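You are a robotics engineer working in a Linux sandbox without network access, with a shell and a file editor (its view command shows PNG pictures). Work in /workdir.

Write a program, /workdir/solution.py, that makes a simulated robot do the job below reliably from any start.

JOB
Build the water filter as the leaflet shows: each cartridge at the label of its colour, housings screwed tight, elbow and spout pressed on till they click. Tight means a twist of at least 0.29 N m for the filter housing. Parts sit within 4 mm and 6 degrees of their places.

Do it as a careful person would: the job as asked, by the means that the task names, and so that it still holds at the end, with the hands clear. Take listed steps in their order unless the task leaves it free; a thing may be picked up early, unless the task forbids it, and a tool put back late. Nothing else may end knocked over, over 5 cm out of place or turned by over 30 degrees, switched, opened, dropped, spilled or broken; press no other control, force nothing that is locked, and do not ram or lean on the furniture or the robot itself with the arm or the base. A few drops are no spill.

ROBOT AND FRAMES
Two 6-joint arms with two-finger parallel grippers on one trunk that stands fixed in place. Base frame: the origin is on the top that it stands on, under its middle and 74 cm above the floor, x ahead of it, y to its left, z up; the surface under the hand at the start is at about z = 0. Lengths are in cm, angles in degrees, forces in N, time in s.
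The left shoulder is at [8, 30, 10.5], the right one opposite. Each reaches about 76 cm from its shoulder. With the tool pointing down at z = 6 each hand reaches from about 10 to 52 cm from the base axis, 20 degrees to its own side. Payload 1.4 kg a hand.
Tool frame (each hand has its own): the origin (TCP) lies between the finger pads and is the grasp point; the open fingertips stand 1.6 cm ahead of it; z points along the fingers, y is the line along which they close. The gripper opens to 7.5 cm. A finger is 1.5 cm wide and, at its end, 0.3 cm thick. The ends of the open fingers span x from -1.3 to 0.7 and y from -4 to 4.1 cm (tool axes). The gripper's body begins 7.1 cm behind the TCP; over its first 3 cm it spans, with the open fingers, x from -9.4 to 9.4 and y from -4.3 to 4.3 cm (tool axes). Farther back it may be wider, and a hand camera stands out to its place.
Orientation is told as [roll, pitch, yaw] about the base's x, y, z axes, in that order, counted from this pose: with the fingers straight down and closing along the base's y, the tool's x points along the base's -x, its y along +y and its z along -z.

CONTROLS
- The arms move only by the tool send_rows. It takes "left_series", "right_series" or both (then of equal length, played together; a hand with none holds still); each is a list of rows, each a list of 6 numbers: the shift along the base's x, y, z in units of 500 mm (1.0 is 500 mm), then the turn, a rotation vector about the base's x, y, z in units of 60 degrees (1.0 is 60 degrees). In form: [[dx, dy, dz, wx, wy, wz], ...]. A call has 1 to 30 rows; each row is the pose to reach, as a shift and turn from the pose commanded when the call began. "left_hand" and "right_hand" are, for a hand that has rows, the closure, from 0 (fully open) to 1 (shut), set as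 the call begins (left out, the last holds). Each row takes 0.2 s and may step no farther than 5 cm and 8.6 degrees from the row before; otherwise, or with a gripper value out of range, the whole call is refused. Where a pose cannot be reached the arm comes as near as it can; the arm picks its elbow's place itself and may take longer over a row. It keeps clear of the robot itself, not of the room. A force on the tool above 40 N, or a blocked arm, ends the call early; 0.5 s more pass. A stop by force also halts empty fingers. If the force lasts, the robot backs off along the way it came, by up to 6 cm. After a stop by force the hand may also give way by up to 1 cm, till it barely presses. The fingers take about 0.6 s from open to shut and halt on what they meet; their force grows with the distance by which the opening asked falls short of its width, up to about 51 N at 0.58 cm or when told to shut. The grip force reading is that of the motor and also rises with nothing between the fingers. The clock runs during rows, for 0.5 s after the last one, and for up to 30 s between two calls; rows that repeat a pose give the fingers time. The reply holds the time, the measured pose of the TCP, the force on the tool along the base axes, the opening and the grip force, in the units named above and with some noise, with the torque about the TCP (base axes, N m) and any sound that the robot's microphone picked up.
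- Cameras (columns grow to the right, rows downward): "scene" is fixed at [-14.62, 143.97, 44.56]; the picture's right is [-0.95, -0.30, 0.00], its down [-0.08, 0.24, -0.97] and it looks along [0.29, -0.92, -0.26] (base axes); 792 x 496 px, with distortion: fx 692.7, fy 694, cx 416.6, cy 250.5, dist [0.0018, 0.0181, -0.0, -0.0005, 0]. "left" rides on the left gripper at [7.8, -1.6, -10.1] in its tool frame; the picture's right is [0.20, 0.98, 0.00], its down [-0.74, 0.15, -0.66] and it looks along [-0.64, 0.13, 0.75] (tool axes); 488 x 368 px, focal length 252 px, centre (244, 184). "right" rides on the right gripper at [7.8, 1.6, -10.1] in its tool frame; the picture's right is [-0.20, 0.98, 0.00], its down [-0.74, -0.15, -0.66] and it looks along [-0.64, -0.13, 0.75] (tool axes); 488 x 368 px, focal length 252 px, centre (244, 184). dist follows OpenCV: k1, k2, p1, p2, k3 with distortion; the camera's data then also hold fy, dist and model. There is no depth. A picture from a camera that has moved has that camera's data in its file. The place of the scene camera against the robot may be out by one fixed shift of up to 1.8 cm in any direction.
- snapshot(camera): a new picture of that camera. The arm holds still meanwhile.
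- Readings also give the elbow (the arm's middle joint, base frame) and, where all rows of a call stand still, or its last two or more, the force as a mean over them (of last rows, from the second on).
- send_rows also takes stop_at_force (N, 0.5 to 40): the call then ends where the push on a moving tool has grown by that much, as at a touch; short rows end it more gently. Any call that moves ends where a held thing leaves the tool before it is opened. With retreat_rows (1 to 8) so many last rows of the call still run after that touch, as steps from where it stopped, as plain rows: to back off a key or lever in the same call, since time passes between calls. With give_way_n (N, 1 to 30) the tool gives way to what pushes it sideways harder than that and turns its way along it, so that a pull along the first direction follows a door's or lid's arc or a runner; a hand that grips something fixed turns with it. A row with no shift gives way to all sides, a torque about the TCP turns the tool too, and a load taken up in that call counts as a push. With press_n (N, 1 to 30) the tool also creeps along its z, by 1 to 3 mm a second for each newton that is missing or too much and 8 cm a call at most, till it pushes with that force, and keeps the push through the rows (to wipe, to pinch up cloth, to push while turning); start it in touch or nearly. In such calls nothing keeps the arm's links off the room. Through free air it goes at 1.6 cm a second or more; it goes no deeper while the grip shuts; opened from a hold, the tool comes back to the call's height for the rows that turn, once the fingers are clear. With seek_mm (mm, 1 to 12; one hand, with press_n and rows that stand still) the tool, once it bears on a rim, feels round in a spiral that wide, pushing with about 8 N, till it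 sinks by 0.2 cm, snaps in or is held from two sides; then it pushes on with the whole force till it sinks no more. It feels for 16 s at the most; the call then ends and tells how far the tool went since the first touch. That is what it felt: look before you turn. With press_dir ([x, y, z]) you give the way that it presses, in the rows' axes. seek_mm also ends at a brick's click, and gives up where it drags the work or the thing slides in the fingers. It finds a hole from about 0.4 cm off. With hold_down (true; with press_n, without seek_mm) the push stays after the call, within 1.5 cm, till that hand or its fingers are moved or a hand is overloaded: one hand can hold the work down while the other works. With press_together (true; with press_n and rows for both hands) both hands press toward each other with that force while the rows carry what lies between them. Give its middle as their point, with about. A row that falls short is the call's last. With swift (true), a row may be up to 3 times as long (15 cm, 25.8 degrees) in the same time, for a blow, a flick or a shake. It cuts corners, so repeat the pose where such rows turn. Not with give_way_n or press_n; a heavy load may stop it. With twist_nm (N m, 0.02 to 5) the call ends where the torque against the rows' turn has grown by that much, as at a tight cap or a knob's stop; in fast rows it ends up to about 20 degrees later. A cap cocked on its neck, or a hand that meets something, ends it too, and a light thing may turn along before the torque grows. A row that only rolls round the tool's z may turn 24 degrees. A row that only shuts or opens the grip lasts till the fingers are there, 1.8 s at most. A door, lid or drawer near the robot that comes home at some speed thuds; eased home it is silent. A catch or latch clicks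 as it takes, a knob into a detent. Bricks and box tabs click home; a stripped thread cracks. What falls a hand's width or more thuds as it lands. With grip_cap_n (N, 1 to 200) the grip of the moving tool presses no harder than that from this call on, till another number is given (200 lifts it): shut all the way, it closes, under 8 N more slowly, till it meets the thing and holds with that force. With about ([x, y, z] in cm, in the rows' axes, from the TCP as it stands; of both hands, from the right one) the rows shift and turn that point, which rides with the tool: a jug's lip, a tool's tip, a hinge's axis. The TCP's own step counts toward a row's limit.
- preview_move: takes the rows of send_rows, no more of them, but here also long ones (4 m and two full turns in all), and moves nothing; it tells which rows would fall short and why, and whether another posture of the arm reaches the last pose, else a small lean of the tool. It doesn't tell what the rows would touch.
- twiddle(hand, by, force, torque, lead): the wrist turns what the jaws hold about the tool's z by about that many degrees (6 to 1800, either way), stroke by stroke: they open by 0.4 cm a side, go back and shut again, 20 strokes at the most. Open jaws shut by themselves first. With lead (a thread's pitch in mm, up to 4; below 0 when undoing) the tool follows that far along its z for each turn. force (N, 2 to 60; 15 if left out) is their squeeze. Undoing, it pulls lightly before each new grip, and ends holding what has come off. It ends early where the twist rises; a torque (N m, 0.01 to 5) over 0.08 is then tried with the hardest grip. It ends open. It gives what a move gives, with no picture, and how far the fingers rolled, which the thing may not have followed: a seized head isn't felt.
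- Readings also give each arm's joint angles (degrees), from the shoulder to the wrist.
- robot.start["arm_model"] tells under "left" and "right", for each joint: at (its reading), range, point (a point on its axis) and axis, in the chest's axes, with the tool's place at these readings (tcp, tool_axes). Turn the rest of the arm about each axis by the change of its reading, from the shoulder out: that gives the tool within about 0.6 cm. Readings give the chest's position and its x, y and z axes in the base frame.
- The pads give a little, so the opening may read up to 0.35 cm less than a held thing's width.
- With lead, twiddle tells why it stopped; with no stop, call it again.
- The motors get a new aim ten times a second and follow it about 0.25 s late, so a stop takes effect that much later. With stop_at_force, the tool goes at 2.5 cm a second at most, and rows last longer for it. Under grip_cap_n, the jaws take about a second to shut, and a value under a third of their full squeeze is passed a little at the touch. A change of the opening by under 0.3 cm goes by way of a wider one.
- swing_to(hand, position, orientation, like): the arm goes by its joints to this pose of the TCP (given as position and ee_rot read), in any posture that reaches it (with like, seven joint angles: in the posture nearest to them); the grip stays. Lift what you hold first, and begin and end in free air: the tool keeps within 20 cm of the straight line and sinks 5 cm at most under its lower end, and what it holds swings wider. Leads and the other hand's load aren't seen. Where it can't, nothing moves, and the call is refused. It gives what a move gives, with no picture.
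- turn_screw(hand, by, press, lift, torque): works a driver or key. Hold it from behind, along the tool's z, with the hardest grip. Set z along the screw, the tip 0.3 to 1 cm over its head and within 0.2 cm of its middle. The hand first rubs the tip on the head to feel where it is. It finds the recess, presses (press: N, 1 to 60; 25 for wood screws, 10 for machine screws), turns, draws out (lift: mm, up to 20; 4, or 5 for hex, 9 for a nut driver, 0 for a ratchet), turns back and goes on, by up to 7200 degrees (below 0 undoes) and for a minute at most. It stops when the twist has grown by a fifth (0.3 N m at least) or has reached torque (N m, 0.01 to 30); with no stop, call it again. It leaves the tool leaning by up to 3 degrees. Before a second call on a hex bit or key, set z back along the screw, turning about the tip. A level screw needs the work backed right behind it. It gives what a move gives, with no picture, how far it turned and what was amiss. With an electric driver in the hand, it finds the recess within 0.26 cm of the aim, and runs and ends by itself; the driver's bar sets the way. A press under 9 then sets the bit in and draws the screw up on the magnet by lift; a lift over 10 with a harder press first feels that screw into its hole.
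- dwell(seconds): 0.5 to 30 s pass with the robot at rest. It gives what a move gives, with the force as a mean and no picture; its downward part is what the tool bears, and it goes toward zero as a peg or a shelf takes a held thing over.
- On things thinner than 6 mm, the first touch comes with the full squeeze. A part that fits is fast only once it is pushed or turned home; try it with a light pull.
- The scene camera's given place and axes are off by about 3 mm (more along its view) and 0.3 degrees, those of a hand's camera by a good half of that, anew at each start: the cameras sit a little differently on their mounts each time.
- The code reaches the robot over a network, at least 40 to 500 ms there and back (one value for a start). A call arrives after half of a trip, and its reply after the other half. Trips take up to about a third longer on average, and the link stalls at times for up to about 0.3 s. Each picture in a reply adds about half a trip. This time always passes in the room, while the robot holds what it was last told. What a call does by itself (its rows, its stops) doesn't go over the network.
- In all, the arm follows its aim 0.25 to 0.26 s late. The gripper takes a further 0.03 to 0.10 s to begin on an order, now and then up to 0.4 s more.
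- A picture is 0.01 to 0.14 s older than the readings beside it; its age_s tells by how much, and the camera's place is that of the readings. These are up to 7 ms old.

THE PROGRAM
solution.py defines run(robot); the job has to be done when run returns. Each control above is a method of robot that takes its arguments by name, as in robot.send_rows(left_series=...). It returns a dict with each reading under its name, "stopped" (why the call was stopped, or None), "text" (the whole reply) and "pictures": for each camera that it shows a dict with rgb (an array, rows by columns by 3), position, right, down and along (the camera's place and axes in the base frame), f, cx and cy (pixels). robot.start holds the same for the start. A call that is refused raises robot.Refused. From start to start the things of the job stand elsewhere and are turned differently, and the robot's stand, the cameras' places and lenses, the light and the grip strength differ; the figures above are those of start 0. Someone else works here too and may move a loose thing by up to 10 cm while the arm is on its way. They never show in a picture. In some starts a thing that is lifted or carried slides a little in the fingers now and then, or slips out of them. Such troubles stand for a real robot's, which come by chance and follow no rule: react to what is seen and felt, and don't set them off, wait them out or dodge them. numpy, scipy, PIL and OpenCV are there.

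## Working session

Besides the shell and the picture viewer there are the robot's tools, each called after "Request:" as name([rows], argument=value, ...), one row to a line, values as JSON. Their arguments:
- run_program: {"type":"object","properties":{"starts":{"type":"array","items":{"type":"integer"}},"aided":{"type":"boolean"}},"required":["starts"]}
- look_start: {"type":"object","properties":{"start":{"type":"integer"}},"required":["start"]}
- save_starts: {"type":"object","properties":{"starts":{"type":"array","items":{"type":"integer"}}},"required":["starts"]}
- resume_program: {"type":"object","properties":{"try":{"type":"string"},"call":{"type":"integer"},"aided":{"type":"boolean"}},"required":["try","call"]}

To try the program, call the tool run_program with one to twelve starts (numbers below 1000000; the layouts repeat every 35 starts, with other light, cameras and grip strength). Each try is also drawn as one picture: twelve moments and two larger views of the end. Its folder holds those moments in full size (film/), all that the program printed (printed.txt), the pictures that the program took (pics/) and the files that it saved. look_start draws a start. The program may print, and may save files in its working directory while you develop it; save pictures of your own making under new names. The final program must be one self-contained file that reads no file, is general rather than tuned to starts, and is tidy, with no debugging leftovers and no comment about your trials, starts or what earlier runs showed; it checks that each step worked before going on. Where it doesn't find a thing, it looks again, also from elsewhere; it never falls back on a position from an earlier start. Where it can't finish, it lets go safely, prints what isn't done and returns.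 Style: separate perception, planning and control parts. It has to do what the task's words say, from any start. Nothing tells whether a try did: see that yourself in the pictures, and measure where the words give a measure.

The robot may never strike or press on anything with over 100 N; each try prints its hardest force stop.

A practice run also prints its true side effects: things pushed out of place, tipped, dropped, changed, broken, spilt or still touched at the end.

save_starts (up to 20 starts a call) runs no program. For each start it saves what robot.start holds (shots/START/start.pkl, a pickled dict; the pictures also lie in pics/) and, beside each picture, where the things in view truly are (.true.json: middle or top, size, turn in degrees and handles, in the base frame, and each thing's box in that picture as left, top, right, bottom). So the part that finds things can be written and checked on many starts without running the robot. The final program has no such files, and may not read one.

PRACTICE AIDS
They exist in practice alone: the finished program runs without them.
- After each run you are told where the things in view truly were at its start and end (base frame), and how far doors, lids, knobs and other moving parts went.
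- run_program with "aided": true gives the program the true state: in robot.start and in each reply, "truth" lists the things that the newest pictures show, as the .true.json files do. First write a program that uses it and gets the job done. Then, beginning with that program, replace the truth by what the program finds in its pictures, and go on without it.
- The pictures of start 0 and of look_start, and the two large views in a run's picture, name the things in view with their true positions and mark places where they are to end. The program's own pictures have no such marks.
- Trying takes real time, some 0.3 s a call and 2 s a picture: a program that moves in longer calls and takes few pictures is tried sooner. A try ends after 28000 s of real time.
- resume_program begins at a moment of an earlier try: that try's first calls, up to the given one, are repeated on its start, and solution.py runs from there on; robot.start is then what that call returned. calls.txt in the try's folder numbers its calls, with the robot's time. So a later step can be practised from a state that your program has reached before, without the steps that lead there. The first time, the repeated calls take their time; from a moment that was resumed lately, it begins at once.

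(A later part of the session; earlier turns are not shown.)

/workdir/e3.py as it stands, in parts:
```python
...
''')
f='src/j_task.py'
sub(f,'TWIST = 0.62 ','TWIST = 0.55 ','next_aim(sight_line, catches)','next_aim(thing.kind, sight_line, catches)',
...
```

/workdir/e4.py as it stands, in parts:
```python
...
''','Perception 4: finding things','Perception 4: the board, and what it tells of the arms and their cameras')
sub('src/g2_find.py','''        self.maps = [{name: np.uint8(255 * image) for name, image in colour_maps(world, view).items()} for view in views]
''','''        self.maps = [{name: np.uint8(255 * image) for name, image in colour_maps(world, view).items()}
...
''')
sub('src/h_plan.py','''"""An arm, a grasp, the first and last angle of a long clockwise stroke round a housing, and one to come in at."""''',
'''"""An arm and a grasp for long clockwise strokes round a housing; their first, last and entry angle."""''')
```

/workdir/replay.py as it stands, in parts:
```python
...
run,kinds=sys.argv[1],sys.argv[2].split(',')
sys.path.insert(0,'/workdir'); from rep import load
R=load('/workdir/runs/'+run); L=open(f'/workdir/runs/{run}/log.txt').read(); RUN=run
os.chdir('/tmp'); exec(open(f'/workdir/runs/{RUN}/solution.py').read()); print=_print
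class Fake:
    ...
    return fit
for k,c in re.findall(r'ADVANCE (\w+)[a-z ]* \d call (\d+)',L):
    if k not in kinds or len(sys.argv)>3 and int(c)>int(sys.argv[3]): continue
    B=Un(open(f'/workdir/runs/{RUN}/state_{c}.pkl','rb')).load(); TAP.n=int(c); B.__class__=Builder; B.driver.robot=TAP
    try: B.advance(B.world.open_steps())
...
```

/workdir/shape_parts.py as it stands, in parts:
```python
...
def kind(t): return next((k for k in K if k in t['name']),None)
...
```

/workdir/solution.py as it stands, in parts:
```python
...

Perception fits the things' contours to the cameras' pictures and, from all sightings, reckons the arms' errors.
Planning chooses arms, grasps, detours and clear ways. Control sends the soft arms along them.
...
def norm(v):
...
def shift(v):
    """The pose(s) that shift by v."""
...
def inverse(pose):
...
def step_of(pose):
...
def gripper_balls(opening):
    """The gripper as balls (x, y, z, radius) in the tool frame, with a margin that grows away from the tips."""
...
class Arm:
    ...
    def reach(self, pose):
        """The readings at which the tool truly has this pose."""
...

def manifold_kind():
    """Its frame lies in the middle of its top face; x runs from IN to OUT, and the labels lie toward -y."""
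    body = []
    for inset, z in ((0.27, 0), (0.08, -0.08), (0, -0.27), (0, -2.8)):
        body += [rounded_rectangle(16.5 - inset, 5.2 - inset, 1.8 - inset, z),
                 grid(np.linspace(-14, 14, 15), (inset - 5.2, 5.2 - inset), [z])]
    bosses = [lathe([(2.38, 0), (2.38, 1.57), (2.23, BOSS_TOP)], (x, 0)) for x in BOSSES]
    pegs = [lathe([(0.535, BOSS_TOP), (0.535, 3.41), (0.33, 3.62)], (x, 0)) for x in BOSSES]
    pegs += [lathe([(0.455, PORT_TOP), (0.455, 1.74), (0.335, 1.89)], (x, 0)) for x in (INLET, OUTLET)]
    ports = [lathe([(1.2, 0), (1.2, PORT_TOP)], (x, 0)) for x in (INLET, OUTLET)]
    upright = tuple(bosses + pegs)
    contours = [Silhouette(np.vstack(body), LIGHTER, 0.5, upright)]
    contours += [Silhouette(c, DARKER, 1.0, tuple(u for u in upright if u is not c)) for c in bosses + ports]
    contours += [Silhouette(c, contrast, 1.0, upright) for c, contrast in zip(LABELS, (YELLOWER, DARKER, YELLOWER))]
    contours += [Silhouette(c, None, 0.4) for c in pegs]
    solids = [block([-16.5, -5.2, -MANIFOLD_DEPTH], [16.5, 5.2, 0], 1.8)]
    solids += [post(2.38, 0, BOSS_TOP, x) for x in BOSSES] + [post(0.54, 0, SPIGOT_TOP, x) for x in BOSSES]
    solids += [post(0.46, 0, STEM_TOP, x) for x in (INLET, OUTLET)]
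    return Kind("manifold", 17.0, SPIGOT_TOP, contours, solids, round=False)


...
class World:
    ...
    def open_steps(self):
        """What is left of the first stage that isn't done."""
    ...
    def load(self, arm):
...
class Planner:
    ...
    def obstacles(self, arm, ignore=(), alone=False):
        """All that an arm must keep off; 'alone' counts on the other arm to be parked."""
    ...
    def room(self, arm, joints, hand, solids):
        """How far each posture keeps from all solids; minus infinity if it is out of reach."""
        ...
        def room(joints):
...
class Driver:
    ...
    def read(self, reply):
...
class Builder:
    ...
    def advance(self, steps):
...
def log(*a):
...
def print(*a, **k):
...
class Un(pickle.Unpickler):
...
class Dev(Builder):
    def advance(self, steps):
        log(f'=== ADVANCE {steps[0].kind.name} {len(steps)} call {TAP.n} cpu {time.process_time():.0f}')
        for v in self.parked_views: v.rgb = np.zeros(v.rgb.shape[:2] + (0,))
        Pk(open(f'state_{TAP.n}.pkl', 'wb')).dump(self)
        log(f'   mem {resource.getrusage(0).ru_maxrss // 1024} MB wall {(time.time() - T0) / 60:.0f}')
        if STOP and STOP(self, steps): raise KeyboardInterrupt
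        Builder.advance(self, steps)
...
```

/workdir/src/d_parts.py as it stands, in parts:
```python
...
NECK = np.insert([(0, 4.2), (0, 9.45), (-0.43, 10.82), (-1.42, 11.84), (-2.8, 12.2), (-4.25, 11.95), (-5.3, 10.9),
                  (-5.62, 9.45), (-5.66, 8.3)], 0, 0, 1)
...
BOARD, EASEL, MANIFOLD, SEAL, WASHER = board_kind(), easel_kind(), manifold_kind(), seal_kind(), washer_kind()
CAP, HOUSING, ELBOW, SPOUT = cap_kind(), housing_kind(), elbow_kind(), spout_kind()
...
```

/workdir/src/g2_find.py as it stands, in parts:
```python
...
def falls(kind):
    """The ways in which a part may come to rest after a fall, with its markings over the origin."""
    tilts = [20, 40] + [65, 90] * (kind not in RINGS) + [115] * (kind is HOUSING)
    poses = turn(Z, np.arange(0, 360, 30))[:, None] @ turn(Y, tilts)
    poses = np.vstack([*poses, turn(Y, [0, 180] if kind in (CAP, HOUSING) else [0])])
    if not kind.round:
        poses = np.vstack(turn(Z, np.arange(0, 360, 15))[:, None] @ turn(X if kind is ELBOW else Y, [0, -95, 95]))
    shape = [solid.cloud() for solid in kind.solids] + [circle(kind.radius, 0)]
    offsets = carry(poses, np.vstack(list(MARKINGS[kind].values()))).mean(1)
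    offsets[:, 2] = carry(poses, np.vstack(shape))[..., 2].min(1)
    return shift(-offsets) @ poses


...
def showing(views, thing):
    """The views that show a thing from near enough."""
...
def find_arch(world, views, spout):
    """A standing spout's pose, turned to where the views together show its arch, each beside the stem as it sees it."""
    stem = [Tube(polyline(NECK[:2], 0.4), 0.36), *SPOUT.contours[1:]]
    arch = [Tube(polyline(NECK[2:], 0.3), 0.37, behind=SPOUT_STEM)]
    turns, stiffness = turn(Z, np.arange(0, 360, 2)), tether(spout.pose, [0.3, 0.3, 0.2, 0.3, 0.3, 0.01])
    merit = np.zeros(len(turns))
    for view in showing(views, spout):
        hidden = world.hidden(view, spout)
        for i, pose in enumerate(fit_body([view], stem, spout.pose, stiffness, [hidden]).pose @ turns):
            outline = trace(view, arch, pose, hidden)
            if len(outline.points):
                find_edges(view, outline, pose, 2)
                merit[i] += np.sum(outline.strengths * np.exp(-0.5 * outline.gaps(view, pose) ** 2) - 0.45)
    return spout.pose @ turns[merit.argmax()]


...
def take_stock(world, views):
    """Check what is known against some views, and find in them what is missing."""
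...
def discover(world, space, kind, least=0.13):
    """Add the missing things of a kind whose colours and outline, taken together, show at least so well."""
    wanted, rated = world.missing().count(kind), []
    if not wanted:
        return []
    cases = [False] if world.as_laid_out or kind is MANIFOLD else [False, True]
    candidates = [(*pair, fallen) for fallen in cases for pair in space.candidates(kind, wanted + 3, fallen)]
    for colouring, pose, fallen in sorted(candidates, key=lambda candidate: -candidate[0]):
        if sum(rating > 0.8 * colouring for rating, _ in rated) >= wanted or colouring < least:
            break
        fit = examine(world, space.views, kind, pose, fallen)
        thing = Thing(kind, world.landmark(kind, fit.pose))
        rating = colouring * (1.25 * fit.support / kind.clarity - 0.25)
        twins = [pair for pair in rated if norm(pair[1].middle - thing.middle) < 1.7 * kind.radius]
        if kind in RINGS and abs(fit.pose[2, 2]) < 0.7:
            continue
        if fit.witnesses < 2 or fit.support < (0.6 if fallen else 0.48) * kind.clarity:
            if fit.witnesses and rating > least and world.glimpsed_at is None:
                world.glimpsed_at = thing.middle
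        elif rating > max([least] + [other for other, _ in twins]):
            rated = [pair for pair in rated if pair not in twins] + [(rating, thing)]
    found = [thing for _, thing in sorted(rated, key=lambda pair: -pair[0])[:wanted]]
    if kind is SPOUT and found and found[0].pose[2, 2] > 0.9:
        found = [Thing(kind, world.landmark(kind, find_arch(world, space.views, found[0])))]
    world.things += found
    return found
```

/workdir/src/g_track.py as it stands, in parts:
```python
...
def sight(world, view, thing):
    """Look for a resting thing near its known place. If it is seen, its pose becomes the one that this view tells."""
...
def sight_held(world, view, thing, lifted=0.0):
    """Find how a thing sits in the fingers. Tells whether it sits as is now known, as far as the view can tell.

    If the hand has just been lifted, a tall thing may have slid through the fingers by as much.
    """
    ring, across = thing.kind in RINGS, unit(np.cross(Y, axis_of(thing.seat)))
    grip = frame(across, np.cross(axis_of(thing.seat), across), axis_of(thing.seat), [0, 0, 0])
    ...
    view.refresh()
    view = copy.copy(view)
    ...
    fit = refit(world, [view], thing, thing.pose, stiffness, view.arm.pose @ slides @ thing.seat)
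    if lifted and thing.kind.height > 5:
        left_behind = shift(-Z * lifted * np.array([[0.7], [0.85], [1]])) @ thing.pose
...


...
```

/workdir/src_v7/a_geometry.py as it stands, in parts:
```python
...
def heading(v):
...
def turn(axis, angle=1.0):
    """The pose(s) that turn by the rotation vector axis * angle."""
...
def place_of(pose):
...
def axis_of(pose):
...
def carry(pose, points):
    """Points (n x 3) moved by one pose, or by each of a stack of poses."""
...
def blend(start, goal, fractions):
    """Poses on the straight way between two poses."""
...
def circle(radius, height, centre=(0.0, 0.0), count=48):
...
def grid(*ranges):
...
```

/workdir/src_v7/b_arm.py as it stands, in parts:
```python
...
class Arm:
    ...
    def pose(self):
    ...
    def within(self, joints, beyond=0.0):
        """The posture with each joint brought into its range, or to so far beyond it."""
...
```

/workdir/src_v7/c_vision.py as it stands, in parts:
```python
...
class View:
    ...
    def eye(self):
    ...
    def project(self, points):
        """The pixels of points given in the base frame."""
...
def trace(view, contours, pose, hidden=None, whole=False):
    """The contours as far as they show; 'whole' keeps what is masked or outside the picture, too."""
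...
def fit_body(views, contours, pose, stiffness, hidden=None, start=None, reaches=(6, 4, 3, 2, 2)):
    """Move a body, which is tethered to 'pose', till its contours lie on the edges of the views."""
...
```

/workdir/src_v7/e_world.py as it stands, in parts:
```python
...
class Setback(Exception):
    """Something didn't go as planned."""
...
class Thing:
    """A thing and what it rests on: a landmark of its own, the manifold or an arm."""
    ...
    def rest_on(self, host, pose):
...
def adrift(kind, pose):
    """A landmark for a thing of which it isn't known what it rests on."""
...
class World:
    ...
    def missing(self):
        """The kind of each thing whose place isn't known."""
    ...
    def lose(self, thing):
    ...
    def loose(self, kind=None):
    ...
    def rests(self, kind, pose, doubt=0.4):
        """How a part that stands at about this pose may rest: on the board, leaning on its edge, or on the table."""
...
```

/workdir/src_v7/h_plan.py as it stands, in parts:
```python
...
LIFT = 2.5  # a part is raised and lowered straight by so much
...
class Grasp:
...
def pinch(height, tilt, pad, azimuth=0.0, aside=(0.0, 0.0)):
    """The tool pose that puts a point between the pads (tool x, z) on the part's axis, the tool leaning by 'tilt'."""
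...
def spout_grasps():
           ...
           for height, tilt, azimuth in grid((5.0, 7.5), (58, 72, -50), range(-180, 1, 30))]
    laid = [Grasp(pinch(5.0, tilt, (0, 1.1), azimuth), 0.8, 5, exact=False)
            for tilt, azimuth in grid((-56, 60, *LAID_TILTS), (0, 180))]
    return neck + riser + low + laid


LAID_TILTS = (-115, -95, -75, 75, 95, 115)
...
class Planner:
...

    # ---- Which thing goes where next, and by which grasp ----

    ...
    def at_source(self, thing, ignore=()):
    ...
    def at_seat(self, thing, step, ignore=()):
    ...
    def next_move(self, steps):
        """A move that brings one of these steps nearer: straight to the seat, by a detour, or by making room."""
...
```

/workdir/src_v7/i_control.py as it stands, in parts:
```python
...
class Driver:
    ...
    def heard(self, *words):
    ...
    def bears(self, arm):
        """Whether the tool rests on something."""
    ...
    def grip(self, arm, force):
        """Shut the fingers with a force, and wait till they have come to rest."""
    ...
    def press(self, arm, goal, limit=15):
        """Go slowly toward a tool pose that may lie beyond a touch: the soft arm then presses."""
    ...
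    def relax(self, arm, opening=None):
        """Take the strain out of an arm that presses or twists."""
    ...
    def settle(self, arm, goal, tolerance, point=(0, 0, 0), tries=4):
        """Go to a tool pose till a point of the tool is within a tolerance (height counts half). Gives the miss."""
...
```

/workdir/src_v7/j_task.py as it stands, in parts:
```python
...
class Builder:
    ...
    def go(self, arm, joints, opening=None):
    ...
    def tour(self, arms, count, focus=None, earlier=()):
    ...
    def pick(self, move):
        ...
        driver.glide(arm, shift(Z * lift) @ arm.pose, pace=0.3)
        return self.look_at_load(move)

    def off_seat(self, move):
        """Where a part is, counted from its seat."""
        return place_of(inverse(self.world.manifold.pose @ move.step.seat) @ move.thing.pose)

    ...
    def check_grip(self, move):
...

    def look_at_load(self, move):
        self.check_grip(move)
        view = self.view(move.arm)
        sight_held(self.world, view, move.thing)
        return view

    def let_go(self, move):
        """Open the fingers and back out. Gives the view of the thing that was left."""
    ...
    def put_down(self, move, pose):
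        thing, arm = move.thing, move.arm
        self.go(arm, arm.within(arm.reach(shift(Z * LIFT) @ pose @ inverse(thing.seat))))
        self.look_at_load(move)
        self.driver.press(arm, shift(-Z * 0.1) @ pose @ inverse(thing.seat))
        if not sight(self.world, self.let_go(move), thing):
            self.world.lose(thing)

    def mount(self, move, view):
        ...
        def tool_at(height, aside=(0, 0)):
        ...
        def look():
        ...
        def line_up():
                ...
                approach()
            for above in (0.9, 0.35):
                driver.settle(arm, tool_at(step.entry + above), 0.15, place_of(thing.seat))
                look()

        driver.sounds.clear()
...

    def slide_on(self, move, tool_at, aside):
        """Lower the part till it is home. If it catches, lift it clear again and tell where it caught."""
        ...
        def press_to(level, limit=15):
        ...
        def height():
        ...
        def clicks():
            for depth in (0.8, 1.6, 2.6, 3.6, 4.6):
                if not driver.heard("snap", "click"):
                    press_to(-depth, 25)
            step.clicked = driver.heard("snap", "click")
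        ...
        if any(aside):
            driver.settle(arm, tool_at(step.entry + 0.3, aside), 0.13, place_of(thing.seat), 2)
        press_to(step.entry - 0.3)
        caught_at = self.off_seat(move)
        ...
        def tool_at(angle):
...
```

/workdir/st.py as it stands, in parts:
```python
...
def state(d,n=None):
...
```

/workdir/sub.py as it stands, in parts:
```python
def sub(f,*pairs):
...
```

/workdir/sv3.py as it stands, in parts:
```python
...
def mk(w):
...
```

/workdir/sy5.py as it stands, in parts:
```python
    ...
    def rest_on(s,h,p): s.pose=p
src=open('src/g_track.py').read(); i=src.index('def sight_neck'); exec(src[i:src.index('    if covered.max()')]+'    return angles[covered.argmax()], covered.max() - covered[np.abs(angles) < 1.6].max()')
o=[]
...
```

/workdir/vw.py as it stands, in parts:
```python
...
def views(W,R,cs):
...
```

```bash
cd /workdir && cat > replay2.py <<'EOF'
import sys,os,pickle,re,glob
run=sys.argv[1]
sys.path.insert(0,'/workdir'); from rep import load
L=open(f'/workdir/runs/{run}/log.txt').read(); RUN=run
todo=[]
for blk in L.split('=== ADVANCE ')[1:]:
    m=re.match(r'(\w+)[a-z ]* \d call (\d+)',blk); big=False
    for nm,mv,tn in re.findall(r'fit ([a-z ]+) sup \S+ n \S+ moved \[(.*?)\] turn (\S+)',blk):
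        if nm!='manifold' and (float(tn)>9): big=True
    if big and 'MOVE' in blk: todo.append((m[1],m[2],''.join(x[0] for x in re.findall(r'SLIDE [a-z ]+ (True|False)',blk)),re.findall('PRINT (.*)',blk)))
if not todo: sys.exit()
R=load('/workdir/runs/'+run)
os.chdir('/tmp'); exec(open(f'/workdir/runs/{RUN}/solution.py').read()); print=_print
class Fake:
    class Refused(Exception): pass
    truth=[]
    def __getattr__(self,name):
        def call(**k):
            self.n+=1; nm,kk,r=R[self.n]
            if nm!=name: raise KeyboardInterrupt
            if isinstance(r,str): raise Fake.Refused(r)
            if r.get('pictures'): r={**r,'pictures':{c:{**p,'rgb':cv2.imdecode(p['rgb'],1)} for c,p in r['pictures'].items()}}
            return r
        return call
TAP=Fake(); refit=_refit; _lal=Builder.look_at_load
def lal(self,move):
    v=_lal(self,move); arm=move.arm
    if move.step:
        s=norm(step_of(move.thing.seat@move.grasp.pose).reshape(2,3))
        if s[0]>1 or s[1]>10:
            tool=shift(Z*move.grasp.drop)@move.target@inverse(move.thing.seat)
            j=arm.reach(shift([0*Z,(move.step.entry+.9-move.grasp.drop)*Z])@tool)
            OUT.append(f"{s[0]:.1f}/{s[1]:.0f}:{self.planner.room(arm,j,gripper_balls(arm.opening),self.planner.obstacles(arm)).min():.2f}")
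    return v
Builder.look_at_load=lal
for k,c,sl,pr in todo:
    OUT=[]
    B=Un(open(f'/workdir/runs/{RUN}/state_{c}.pkl','rb')).load(); TAP.n=int(c); B.__class__=Builder; B.driver.robot=TAP
    if B.world.lost_at is not None: continue
    try: B.advance(B.world.open_steps())
    except (Setback,KeyboardInterrupt,IndexError) as e: pass
    if OUT: print(RUN.replace('start',''),c,k,sl[-12:],' '.join(OUT[:9]),[p[14:50] for p in pr])
EOF
time (ls runs | grep "^02[014]" | timeout 550 xargs -P2 -n1 python replay2.py 2>&1 | cut -c1-240)
```

```text
020_45 162 washer FFT 0.6/12:0.49 []
020_53 89 seal FT 0.1/12:0.08 []
020_64 90 seal FT 0.3/19:-0.14 []
020_66 170 washer FT 0.9/15:0.38 0.8/14:0.33 0.7/14:0.31 0.6/14:0.36 0.2/21:0.26 []
021_103 117 washer  1.2/17:0.50 ['INJECTED drop washer.']
021_76 114 seal T 0.4/11:-1.08 0.4/14:-1.08 0.4/13:-0.13 0.4/12:-0.08 []
021_82 88 seal FFFFFFFFFFFF 0.2/16:0.19 1.3/28:0.31 1.3/28:0.32 1.3/28:0.32 1.3/28:0.33 1.3/28:0.33 2.5/26:0.07 2.5/26:0.06 2.5/26:0.07 ['the right arm was stopped in row 4 (']
021_89 94 seal FFFFFFFFFFFT 0.4/20:0.01 0.5/23:0.04 0.5/23:0.04 0.5/23:0.04 0.5/23:0.04 0.5/23:0.04 0.5/23:0.04 0.5/23:0.04 0.5/23:0.04 []
024_106 346 housing  1.2/8:0.24 2.2/3:-inf ['a pose is out of reach.']
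024_115 167 washer FFFFFFFFF 0.5/36:-0.54 0.6/36:-0.56 0.6/36:-0.56 0.5/68:-3.43 0.5/68:-3.44 0.6/67:-3.35 0.6/68:-3.41 0.7/68:-3.49 0.8/68:-3.59 ['the right arm has met something.', 'the right arm has met something.', 'the right arm has me
real	0m37.601s
user	1m3.378s
sys	0m3.556s
```

```bash
cd /workdir && cat > e.py <<'EOF'
from sub import *
sub('src/g_track.py','''    if lifted and thing.kind.height > 5:''','''    if lifted and thing.kind is SPOUT:''','a tall thing may have slid','a spout may have slid')
sub('src/h_plan.py','''    # ---- Which thing goes where next''','''    def has_room(self, arm, tool, rise):
        """Whether a hand that holds something can be at this pose, and so much higher."""
        joints = arm.reach(shift([0 * Z, rise * Z]) @ tool)
        return self.room(arm, joints, gripper_balls(arm.opening), self.obstacles(arm)).min() > -0.4

    def can_mount(self, move):
        """Whether a part can be mounted as it now sits in the fingers. One that is pressed on needs a deep grip."""
        tool, grasp = inverse(move.thing.seat), move.grasp
        if not move.thing.kind.round and place_of(tool - grasp.pose)[2] > 1.0:
            return False
        as_planned = np.all(norm(step_of(move.thing.seat @ grasp.pose).reshape(2, 3)) < [1.2, 15])
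        return as_planned or self.has_room(move.arm, shift(Z * grasp.drop) @ move.target @ tool, move.step.entry + 0.5)

    def setting_down(self, move, pose):
        """The tool pose that puts a load at this pose. If it has slid, the hand makes up as far as it has room."""
        tools = blend(pose @ inverse(move.thing.seat), pose @ move.grasp.pose, np.linspace(0, 1, 5))
        return next((tool for tool in tools if self.has_room(move.arm, tool, LIFT)), tools[-1])

    # ---- Which thing goes where next''')
sub('src/j_task.py','''        return self.look_at_load(move)

    def off_seat''','''        return self.look_at_load(move, lift)

    def off_seat''','''    def look_at_load(self, move):
        self.check_grip(move)
        view = self.view(move.arm)
        sight_held(self.world, view, move.thing)
''','''    def look_at_load(self, move, lifted=0.0):
        self.check_grip(move)
        view = self.view(move.arm)
        sight_held(self.world, view, move.thing, lifted)
        if move.step and not move.returns and not self.planner.can_mount(move):
            raise Setback(f"the {move.thing.kind.name} has slid in the fingers")
''','''        thing, arm = move.thing, move.arm
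        self.go(arm, arm.within(arm.reach(shift(Z * LIFT) @ pose @ inverse(thing.seat))))
        self.look_at_load(move)
        self.driver.press(arm, shift(-Z * 0.1) @ pose @ inverse(thing.seat))
        if not sight(self.world, self.let_go(move), thing):
            self.world.lose(thing)
''','''        """Set a thing down and see where it rests. For a spout that may have swung round, one view isn't enough."""
        thing, arm = move.thing, move.arm
        self.go(arm, arm.within(arm.reach(shift(Z * LIFT) @ self.planner.setting_down(move, pose))))
        self.look_at_load(move)
        self.driver.press(arm, shift(-Z * 0.1) @ self.planner.setting_down(move, pose))
        if self.driver.bears(arm):
            self.driver.relax(arm)
        swung = thing.kind is SPOUT and (move.returns or not move.grasp.flat)
        if not sight(self.world, self.let_go(move), thing) or swung:
            self.world.lose(thing)
''','''            for above in (0.9, 0.35):
                driver.settle(arm, tool_at(step.entry + above), 0.15, place_of(thing.seat))
                look()
''','''            for above in (0.9, 0.35):
                self.aim(move, tool_at(step.entry + above), 0.15, 4)
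                look()
''','''            driver.settle(arm, tool_at(step.entry + 0.3, aside), 0.13, place_of(thing.seat), 2)
''','''            self.aim(move, tool_at(step.entry + 0.3, aside), 0.13, 2)
''','''    def slide_on(self''','''    def aim(self, move, tool, tolerance, tries):
        if self.driver.settle(move.arm, tool, tolerance, place_of(move.thing.seat), tries) > 0.7:
            raise Setback(f"the {move.thing.kind.name} doesn't get over its seat")

    def slide_on(self''','''                if not driver.heard("snap", "click"):
                    press_to(-depth, 25)''','''                if not driver.heard("snap", "click") and height() > -1:
                    press_to(-depth, 25)''','''        self.look_at_load(move)
        return caught_at
''','''        self.look_at_load(move)
        if not ring and not -1 < caught_at[2] < step.entry + 0.8:
            raise Setback(f"the {thing.kind.name} doesn't sit in the fingers as it seemed to")
        return caught_at
''')
EOF
python e.py && python build.py truthlib.py hook.py && awk 'length>120{print FILENAME": "FNR}' src/*.py; grep -H "SLIDE" runs/01[5-9]_*/log.txt runs/02[0-4]_*/log.txt | grep "cartridge\|housing" | grep False | sed 's/runs.//; s/.log.txt://; s/SLIDE//; s/False//' | tr -s ' ' | tr '\n' ';' | cut -c1-1500; cat vw.py | head -30; sed -n 120,140p hook.py; cat inject2.py
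```

```text
016_start21 housing [ 0.13 -0.15 10.41];018_start17 housing [-0.06 -0.07 10.73];019_start16 housing [-0.08 0.12 0.57];019_start20 housing [-0.06 -0.14 0.93];019_start20 housing [-0.08 -0.05 0.9 ];019_start20 housing [0.05 0.13 0.9 ];019_start20 housing [-0.08 -0.04 0.9 ];019_start20 housing [0.19 0.09 0.96];019_start20 housing [0.11 0.14 0.88];019_start20 housing [0.14 0.1 0.84];019_start20 housing [0.26 0.11 0.49];019_start20 housing [ 0.09 -0.04 1.02];021_start84 housing [-0.04 -0.07 4.43];024_start112 housing [ 0.09 -0.06 0.52];
exec(open('ep.py').read().split("\nif __name__")[0])
def views(W,R,cs):
    o=[]
    for c in cs:
        if R[c][0]=='snapshot':
            setread(W.arms,reading(R,c)); o.append(W.view(pic(R[c][2]),next(a for a in W.arms if a.side==R[c][1]['camera'])))
    return o
if __name__=='__main__':
    R=load('runs/019_start10'); B=state('019_start10',371); W=B.world; V=views(W,R,range(430,440))
    print(len(V),step_of(W.manifold.pose),sight_assembly(W,V[0])); t=time.time(); follow_manifold(W,V); print(step_of(W.manifold.pose),time.time()-t)
    print([t for t in R[430][2]['truth'] if 'manif' in t['name']])
    for s in W.steps[12:13]: s.tight=True
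    for st in (W.open_steps(),W.steps[15:16],W.steps[16:]):
        m=B.planner.next_move(st); print(m and (m.thing.kind.name,m.arm.side,m.cost,m.step and m.step.place))
    B = Un(open(STATE, 'rb')).load() if STATE else Dev(TAP)
    if STATE: B.driver.read(robot.start)
    try:
        try: B.build()
        except Setback as e: print('Giving up', e)
        B.finish()
    except KeyboardInterrupt: pass
    except Exception:
        log(traceback.format_exc()); _print(traceback.format_exc()[-300:])
    log(f'END cpu {time.process_time():.0f}')
WALL = 30; MOST_SETBACKS = 9
RNG = np.random.default_rng(os.getpid())
DROPS = [ELBOW, SPOUT]
_Dev = Dev
class Dev(_Dev):
    stuck = (None, 0)
    def begin(self):
        _Dev.begin(self); W, P = self.world, self.planner; used = []
        for s in W.steps[:-2]:
            s.part = next(t for t in W.loose(s.kind) if t not in used); used.append(s.part); s.tight = True
        try:
            cap = max(W.loose(CAP), key=lambda c: np.isfinite(P.at_source(c).costs).sum())
            for base in (CAP.on_its_side, shift(Z * 1.75) @ turn(Y, 180)):
                src = P.at_source(cap)
                self.move = cheapest(P.link(cap, src, P.holds(cap, shift(s) @ turn(Z, a) @ base)) for s in P.free_spots(cap, 2.3, 3) for a in range(0, 360, 30 if lying(base) else 360))
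                if not self.move: print('no flip'); break
                self.pick(self.move); self.put_down(self.move, self.move.target)
                print('CAP now', cap in W.things, axis_of(cap.pose), true_of(TAP.truth, CAP, cap.middle))
                if cap not in W.things:
                    old = list(W.things); self.search(); cap = next(t for t in W.loose(CAP) if t not in old)
                if cap.pose[2, 2] < -.6: break
            for _ in range(4):
                self.move = P.detour(cap, W.steps[9]) if cap.pose[2, 2] < .6 else None
                if not self.move or self.move.step: print('flip ends', self.move and self.move.cost, axis_of(cap.pose)); self.move = None; break
                self.pick(self.move); self.put_down(self.move, self.move.target)
                print('CAP back', cap in W.things, axis_of(cap.pose), true_of(TAP.truth, CAP, cap.middle))
                if cap not in W.things:
                    old = list(W.things); self.search(); cap = next(t for t in W.loose(CAP) if t not in old)
        except (Setback, StopIteration) as e: print('flip setback', e)
        for s in W.steps[:-2]: s.part = W.manifold; s.tight = True
    def go(self, arm, joints, opening=None):
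        m = self.move
        if m and m.step and m.thing.host is arm and m.thing.kind in DROPS and norm(place_of(arm.tool(joints) - arm.pose)) > 6:
            DROPS.remove(m.thing.kind)
            way = polyline(self.planner.route(arm, joints, arm.opening), 1.0); k = int(len(way) * RNG.uniform(.3, .7))
            self.driver.travel(arm, way[:k]); self.driver.follow(arm, way[k:k + 14], m.grasp.opening); self.driver.stay(arm, 0.0, rows=8, grip_cap_n=200)
            raise Setback(f'INJECTED drop {m.thing.kind.name}')
        _Dev.go(self, arm, joints, opening)
    def advance(self, steps):
        key = sum(s.part is not None for s in self.world.steps)
        self.stuck = (key, self.stuck[1] + 1 if key == self.stuck[0] else 0)
        try: _Dev.advance(self, steps)
        except Setback as e:
            if 'no way' in str(e) and steps[0].kind is ELBOW or self.stuck[1] > 8 or 'no way' in str(e) and self.stuck[1] > 3:
                steps[0].part = self.world.manifold; print('SKIPPED', steps[0].kind.name)
            raise
```

```bash
cd /workdir && cat > e.py <<'EOF'
from sub import *
sub('src/g2_find.py','''    """A standing spout's pose, turned to where the views together show its arch, each beside the stem as it sees it."""
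''','''    """Turn a standing spout to where the views together show its arch, each beside the stem as it sees it."""
    if spout.pose[2, 2] < 0.9:
        return
''','''    return spout.pose @ turns[merit.argmax()]
''','''    pose = spout.pose @ turns[merit.argmax()]
    spout.rest_on(world.landmark(SPOUT, pose), pose)
''','''    if kind is SPOUT and found and found[0].pose[2, 2] > 0.9:
        found = [Thing(kind, world.landmark(kind, find_arch(world, space.views, found[0])))]
''','''    if kind is SPOUT and found:
        find_arch(world, space.views, found[0])
''')
sub('src/j_task.py','''        swung = thing.kind is SPOUT and (move.returns or not move.grasp.flat)
        if not sight(self.world, self.let_go(move), thing) or swung:
            self.world.lose(thing)
''','''        if not sight(self.world, self.let_go(move), thing):
            self.world.lose(thing)
        elif thing.kind is SPOUT and (move.returns or not move.grasp.flat):
            find_arch(self.world, self.tour([arm], 4, thing.middle), thing)
''')
EOF
python e.py && python build.py truthlib.py hook.py && cat > sv4.py <<'EOF'
exec(open('sv3.py').read().split("STEM=")[0])
import time
class Wd:
    def hidden(s,v,t): return v.blocked
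    def landmark(s,k,p): return adrift(k,p)
for o in O:
    V=[mk(w) for w in o['views']]; r=[]
    near=sorted(V,key=lambda v:norm(v.eye-place_of(o['pose'])))
    for vs in (V,near[:3]):
        t=Thing(SPOUT,adrift(SPOUT,o['pose'])); t0=time.process_time(); find_arch(Wd(),vs,t); r.append(round(heading((inverse(o['pose'])@t.pose)[:,0])))
    print(o['run'].replace('start',''),*r,end='; ')
print(time.process_time()-t0)
EOF
python sv4.py
```

```text
019_1 0 0; 019_10 0 0; 019_11 0 4; 019_13 8 12; 019_15 0 2; 019_16 -2 -2; 019_2 0 0; 019_20 0 0; 019_21 0 0; 019_24 0 0; 019_5 0 0; 019_7 0 0; 020_37 0 2; 020_45 2 -2; 020_46 0 -2; 020_53 2 2; 020_55 0 -2; 020_58 0 0; 020_61 0 0; 020_62 0 0; 020_64 0 0; 020_66 0 0; 020_67 0 0; 020_69 2 2; 021_100 0 0; 021_103 0 0; 021_70 0 0; 021_73 0 0; 021_74 0 0; 021_76 0 0; 021_78 0 0; 021_79 6 0; 021_82 0 0; 021_84 0 0; 021_87 0 0; 021_89 0 -2; 022_12 0 0; 022_19 0 -8; 022_2 0 0; 022_20 0 -6; 022_3 0 0; 022_33 0 0; 022_6 0 0; 022_9 2 2; 024_105 0 0; 024_106 2 2; 024_107 0 0; 024_108 0 0; 024_109 0 0; 024_110 0 0; 024_111 0 0; 024_112 -72 -70; 024_113 0 0; 024_114 2 0; 024_115 0 2; 024_116 0 2; 0.2849101699999963
```

```bash
cd /workdir && cp -r src src_v8 && cat > e.py <<'EOF'
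from sub import *
sub('src/g2_find.py','''    if not kind.round:
        poses = np.vstack(turn(Z, np.arange(0, 360, 15))[:, None] @ turn(X if kind is ELBOW else Y, [0, -95, 95]))
''','''    if not kind.round:
        on_nozzle = turn(Y, range(-60, 61, 30)) @ turn(X, 70)
        leans = turn(X, [0, -95, 95]) if kind is ELBOW else np.vstack([turn(Y, [0, -95, 95]), on_nozzle])
        poses = np.vstack(turn(Z, np.arange(0, 360, 15))[:, None] @ leans)
''')
EOF
python e.py && python build.py truthlib.py hook.py && grep -n "PRINT\|ADVANCE spout" runs/024_start112/log.txt | head -12; cat > t16.py <<'EOF'
exec(open('vw.py').read().split("\nif __name__")[0])
import re
for run in ('024_start112','024_start110','024_start109'):
  R=load('runs/'+run); cs=[int(c) for c in re.findall(r'ADVANCE spout 1 call (\d+)',open(f'runs/{run}/log.txt').read())]; n=0
  for c in cs:
    B=state(run,c); W=B.world
    if SPOUT not in W.missing() or n>2: continue
    n+=1; sn=[i for i in range(c+1,len(R)) if R[i][0]=='snapshot']
    for k in (3,6):
        t0=time.process_time(); V=views(W,R,sn[:k]); take_stock(W,V)
        if W.loose(SPOUT):
            t=W.loose(SPOUT)[0]; W.uncharted=[]; m=B.planner.next_move(W.open_steps())
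            f=fit_body(showing(V,t),SPOUT.contours,t.pose,100*np.eye(6),[W.hidden(v,t) for v in showing(V,t)])
            print(run,c,k,place_of(t.pose),axis_of(t.pose),t.pose[:3,1],round(f.support,2),m and (m.arm.side,round(m.cost,1),axis_of(m.target)),round(time.process_time()-t0)); break
        else: print(run,c,k,'none',round(time.process_time()-t0))
EOF
python t16.py
```

```text
499:PRINT Trying again: the cap has moved.
1034:=== ADVANCE spout 1 call 653 cpu 39
1049:PRINT Trying again: the spout isn't in the fingers.
1052:=== ADVANCE spout 1 call 665 cpu 40
1058:PRINT Trying again: the spout isn't where it was.
1061:=== ADVANCE spout 1 call 669 cpu 40
1187:PRINT Trying again: no way is found to mount the spout.
1188:=== ADVANCE spout 1 call 776 cpu 415
1281:PRINT Trying again: no way is found to mount the spout.
1282:=== ADVANCE spout 1 call 861 cpu 583
1375:PRINT Trying again: no way is found to mount the spout.
1376:=== ADVANCE spout 1 call 946 cpu 753
024_start112 669 3 [ 47.51 -21.79   2.49] [-0.63  0.66  0.41] [ 0.25 -0.33  0.91] 0.64 None 6
024_start112 776 3 [33.54 18.29  1.42] [0.01 0.02 1.  ] [ 1.   -0.07 -0.01] 0.45 ('left', np.float64(1.0), array([0., 0., 1.])) 30
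024_start112 861 3 [24.43 22.7   5.97] [-0.2  -0.95  0.22] [-0.6   0.3   0.74] 0.39 ('left', np.float64(5.7), array([0., 0., 1.])) 20
024_start110 755 3 [47.67 26.85  1.91] [-0.22  0.97 -0.05] [-0.89 -0.22 -0.4 ] 0.7 None 16
024_start109 825 3 [20.69 -1.97  2.81] [-0.97  0.16 -0.19] [ 0.18  0.98 -0.09] 0.73 ('right', np.float64(8.3), array([ 0.76, -0.62, -0.19])) 10
```

```bash
cd /workdir && cat > t17.py <<'EOF'
exec(open('vw.py').read().split("\nif __name__")[0])
for run,c in (('024_start112',669),('024_start110',755)):
    R=load('runs/'+run); B=state(run,c); W=B.world; P=B.planner
    sn=[i for i in range(c+1,len(R)) if R[i][0]=='snapshot']; V=views(W,R,sn[:3]); take_stock(W,V); t=W.loose(SPOUT)[0]; W.uncharted=[]
    print(run,'rel',step_of(inverse(W.manifold.pose)@t.pose)[:3],carry(inverse(W.manifold.pose)@t.pose,[5*Z,9*Z,NECK[-1]]), place_of(W.board.pose),place_of(W.easel.pose))
    s=P.at_source(t); print(np.isfinite(s.costs).sum(1), np.isfinite(P.at_source(t,[x for x in W.things]).costs).sum(1),np.isfinite(P.at_seat(t,W.steps[-1]).costs).sum(1))
    e=W.easel; W.easel=Thing(EASEL,W.board,shift([50,0,0])); print('no easel',np.isfinite(P.at_source(t).costs).sum(1)); W.easel=e
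    T=[]
    for v in V:
        im=v.rgb.copy()
        for x,y in v.project(carry(t.pose,trace(v,SPOUT.contours,t.pose).points)): cv2.circle(im,(int(x+.5),int(y+.5)),0,(0,255,0),-1)
        T.append(np.clip(im,0,255).astype(np.uint8)[::-1,::-1,::-1])
    if c==669: A=np.hstack(T)
cv2.imwrite('v/a.png',np.vstack([A,np.hstack(T)]))
EOF
python t17.py; grep -n "MOVE spout\|PRINT\|ADVANCE spout" runs/024_start110/log.txt | cut -c1-150
```

```text
024_start112 rel [17.83 13.92 -1.29] [[14.52 10.76  0.72]
 [11.88  8.23  2.32]
 [10.51  7.3  -3.13]] [35.51 -3.98 -0.02] [54.39 -4.38  0.21]
[0 0] [ 3 23] [ 0 10]
no easel [0 0]
024_start110 rel [  4.64 -27.61  -1.94] [[  9.63 -27.71  -2.23]
 [ 13.62 -27.8   -2.45]
 [ 12.94 -32.96  -0.13]] [30.54 16.03 -0.01] [48.73 16.1   0.35]
[0 0] [0 0] [4 0]
no easel [0 0]
1017:=== ADVANCE spout 1 call 629 cpu 46
1019:MOVE spout left tilt 20 cost 2.3 [42.17  1.64  7.05] -> [36.  26.   0.7] None
1042:=== ADVANCE spout 1 call 646 cpu 48
1044:MOVE spout left tilt 20 cost 3.8 [35.97 25.96  6.95] -> [18.6  29.34  4.35] OUT
1188:PRINT Trying again: the left arm has met something.
1197:=== ADVANCE spout 1 call 736 cpu 52
1199:MOVE spout left tilt -0 cost 2.2 [37.31 26.05  9.22] -> [36.  36.   0.7] None
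1206:PRINT Trying again: the spout has moved.
1209:=== ADVANCE spout 1 call 742 cpu 53
1211:MOVE spout left tilt 10 cost 12.6 [37.35 26.25  7.7 ] -> [18.38 29.51  4.22] OUT
1226:PRINT Trying again: the left arm was stopped in row 8 (left hand): the held thing left the tool; the commanded pose is now the measured one.
1229:=== ADVANCE spout 1 call 755 cpu 55
1259:PRINT Trying again: no way is found to mount the spout.
1260:=== ADVANCE spout 1 call 780 cpu 65
1262:MOVE spout left tilt -95 cost 10.3 [46.2  33.05  1.66] -> [ 27.33 -20.29   2.69] None
1290:=== ADVANCE spout 1 call 802 cpu 70
1311:PRINT Trying again: no way is found to mount the spout.
1312:=== ADVANCE spout 1 call 820 cpu 80
1314:MOVE spout left tilt -56 cost 10.5 [ 32.2  -16.69   1.83] -> [ 30.  -12.    0.7] None
1338:=== ADVANCE spout 1 call 838 cpu 82
1340:MOVE spout left tilt 30 cost 7.6 [ 29.74 -12.     7.16] -> [18.61 29.55  4.25] OUT
1432:PRINT The filter is built.
```

View /workdir/v/a.png

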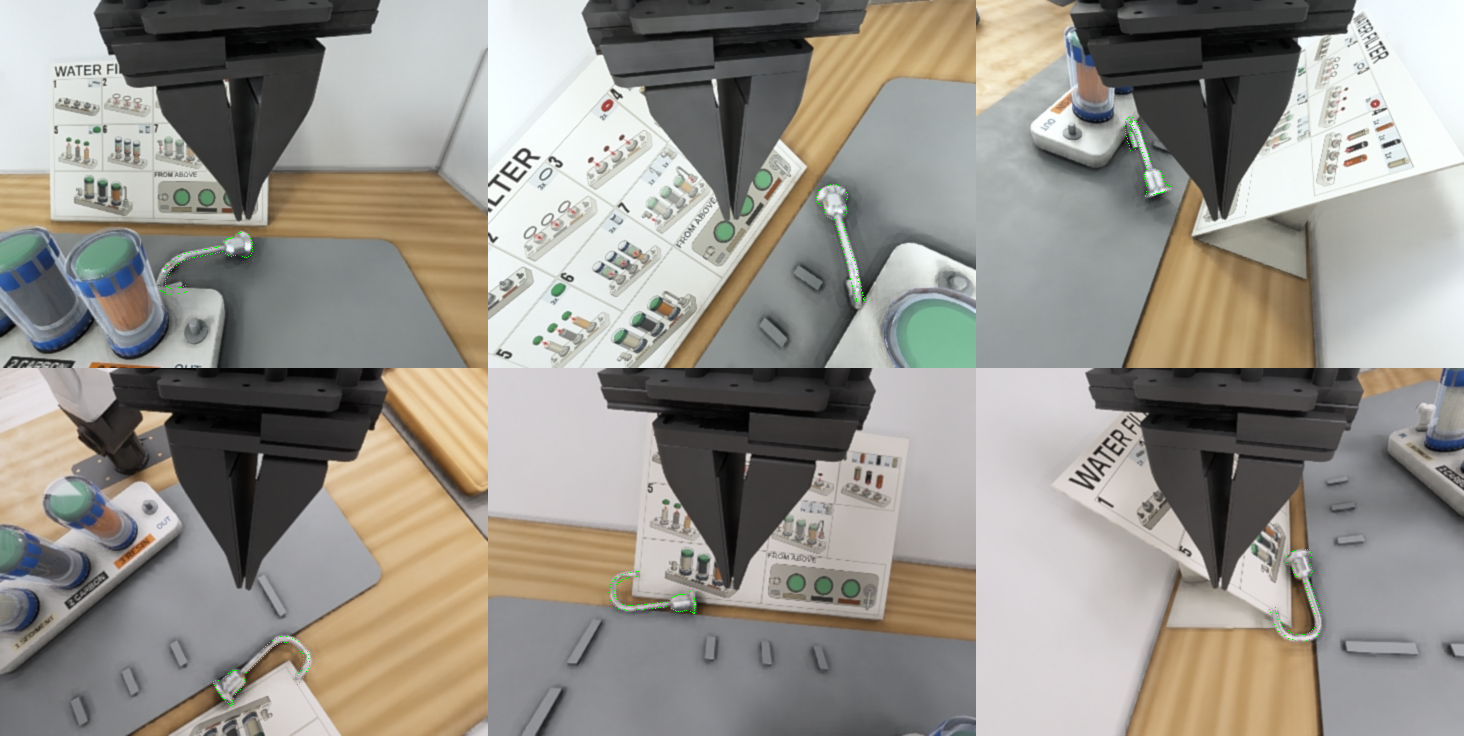

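```bash
cd /workdir && cat > e.py <<'EOF'
from sub import *
sub('src/h_plan.py','''    laid = [Grasp(pinch(5.0, tilt, (0, 1.1), azimuth), 0.8, 5, exact=False)
            for tilt, azimuth in grid((-56, 60, *LAID_TILTS), (0, 180))]
''','''    laid = [Grasp(pinch(5.0, tilt, (0, 1.1), np.sign(tilt) * azimuth), 0.8, 5, exact=False)
            for tilt, azimuth in grid((-56, 60, *LAID_TILTS), range(-180, 1, 45))]
''')
EOF
python e.py && python build.py truthlib.py hook.py && sed -i 's/n>2/n>0/' t16.py && python t16.py && python t17.py
```

```text
024_start112 669 3 [ 47.51 -21.79   2.49] [-0.63  0.66  0.41] [ 0.25 -0.33  0.91] 0.64 ('right', np.float64(13.0), array([-0.63,  0.66,  0.41])) 10
024_start110 755 3 [47.67 26.85  1.91] [-0.22  0.97 -0.05] [-0.89 -0.22 -0.4 ] 0.7 None 13
024_start109 825 3 [20.69 -1.97  2.81] [-0.97  0.16 -0.19] [ 0.18  0.98 -0.09] 0.73 ('right', np.float64(8.3), array([ 0.76, -0.62, -0.19])) 9
024_start112 rel [17.83 13.92 -1.29] [[14.52 10.76  0.72]
 [11.88  8.23  2.32]
 [10.51  7.3  -3.13]] [35.51 -3.98 -0.02] [54.39 -4.38  0.21]
[0 2] [ 3 27] [ 0 10]
no easel [0 2]
024_start110 rel [  4.64 -27.61  -1.94] [[  9.63 -27.71  -2.23]
 [ 13.62 -27.8   -2.45]
 [ 12.94 -32.96  -0.13]] [30.54 16.03 -0.01] [48.73 16.1   0.35]
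[0 0] [0 0] [4 0]
no easel [0 0]
```

```bash
cd /workdir && rm -rf src_v8 && cp -r src src_v8 && df -h /workdir /tmp | cat && rm -f /tmp/sv.pkl
```

```text
Filesystem      Size  Used Avail Use% Mounted on
/dev/vda        252G   17G   66G  20% /
/dev/vda        252G   17G   66G  20% /
```

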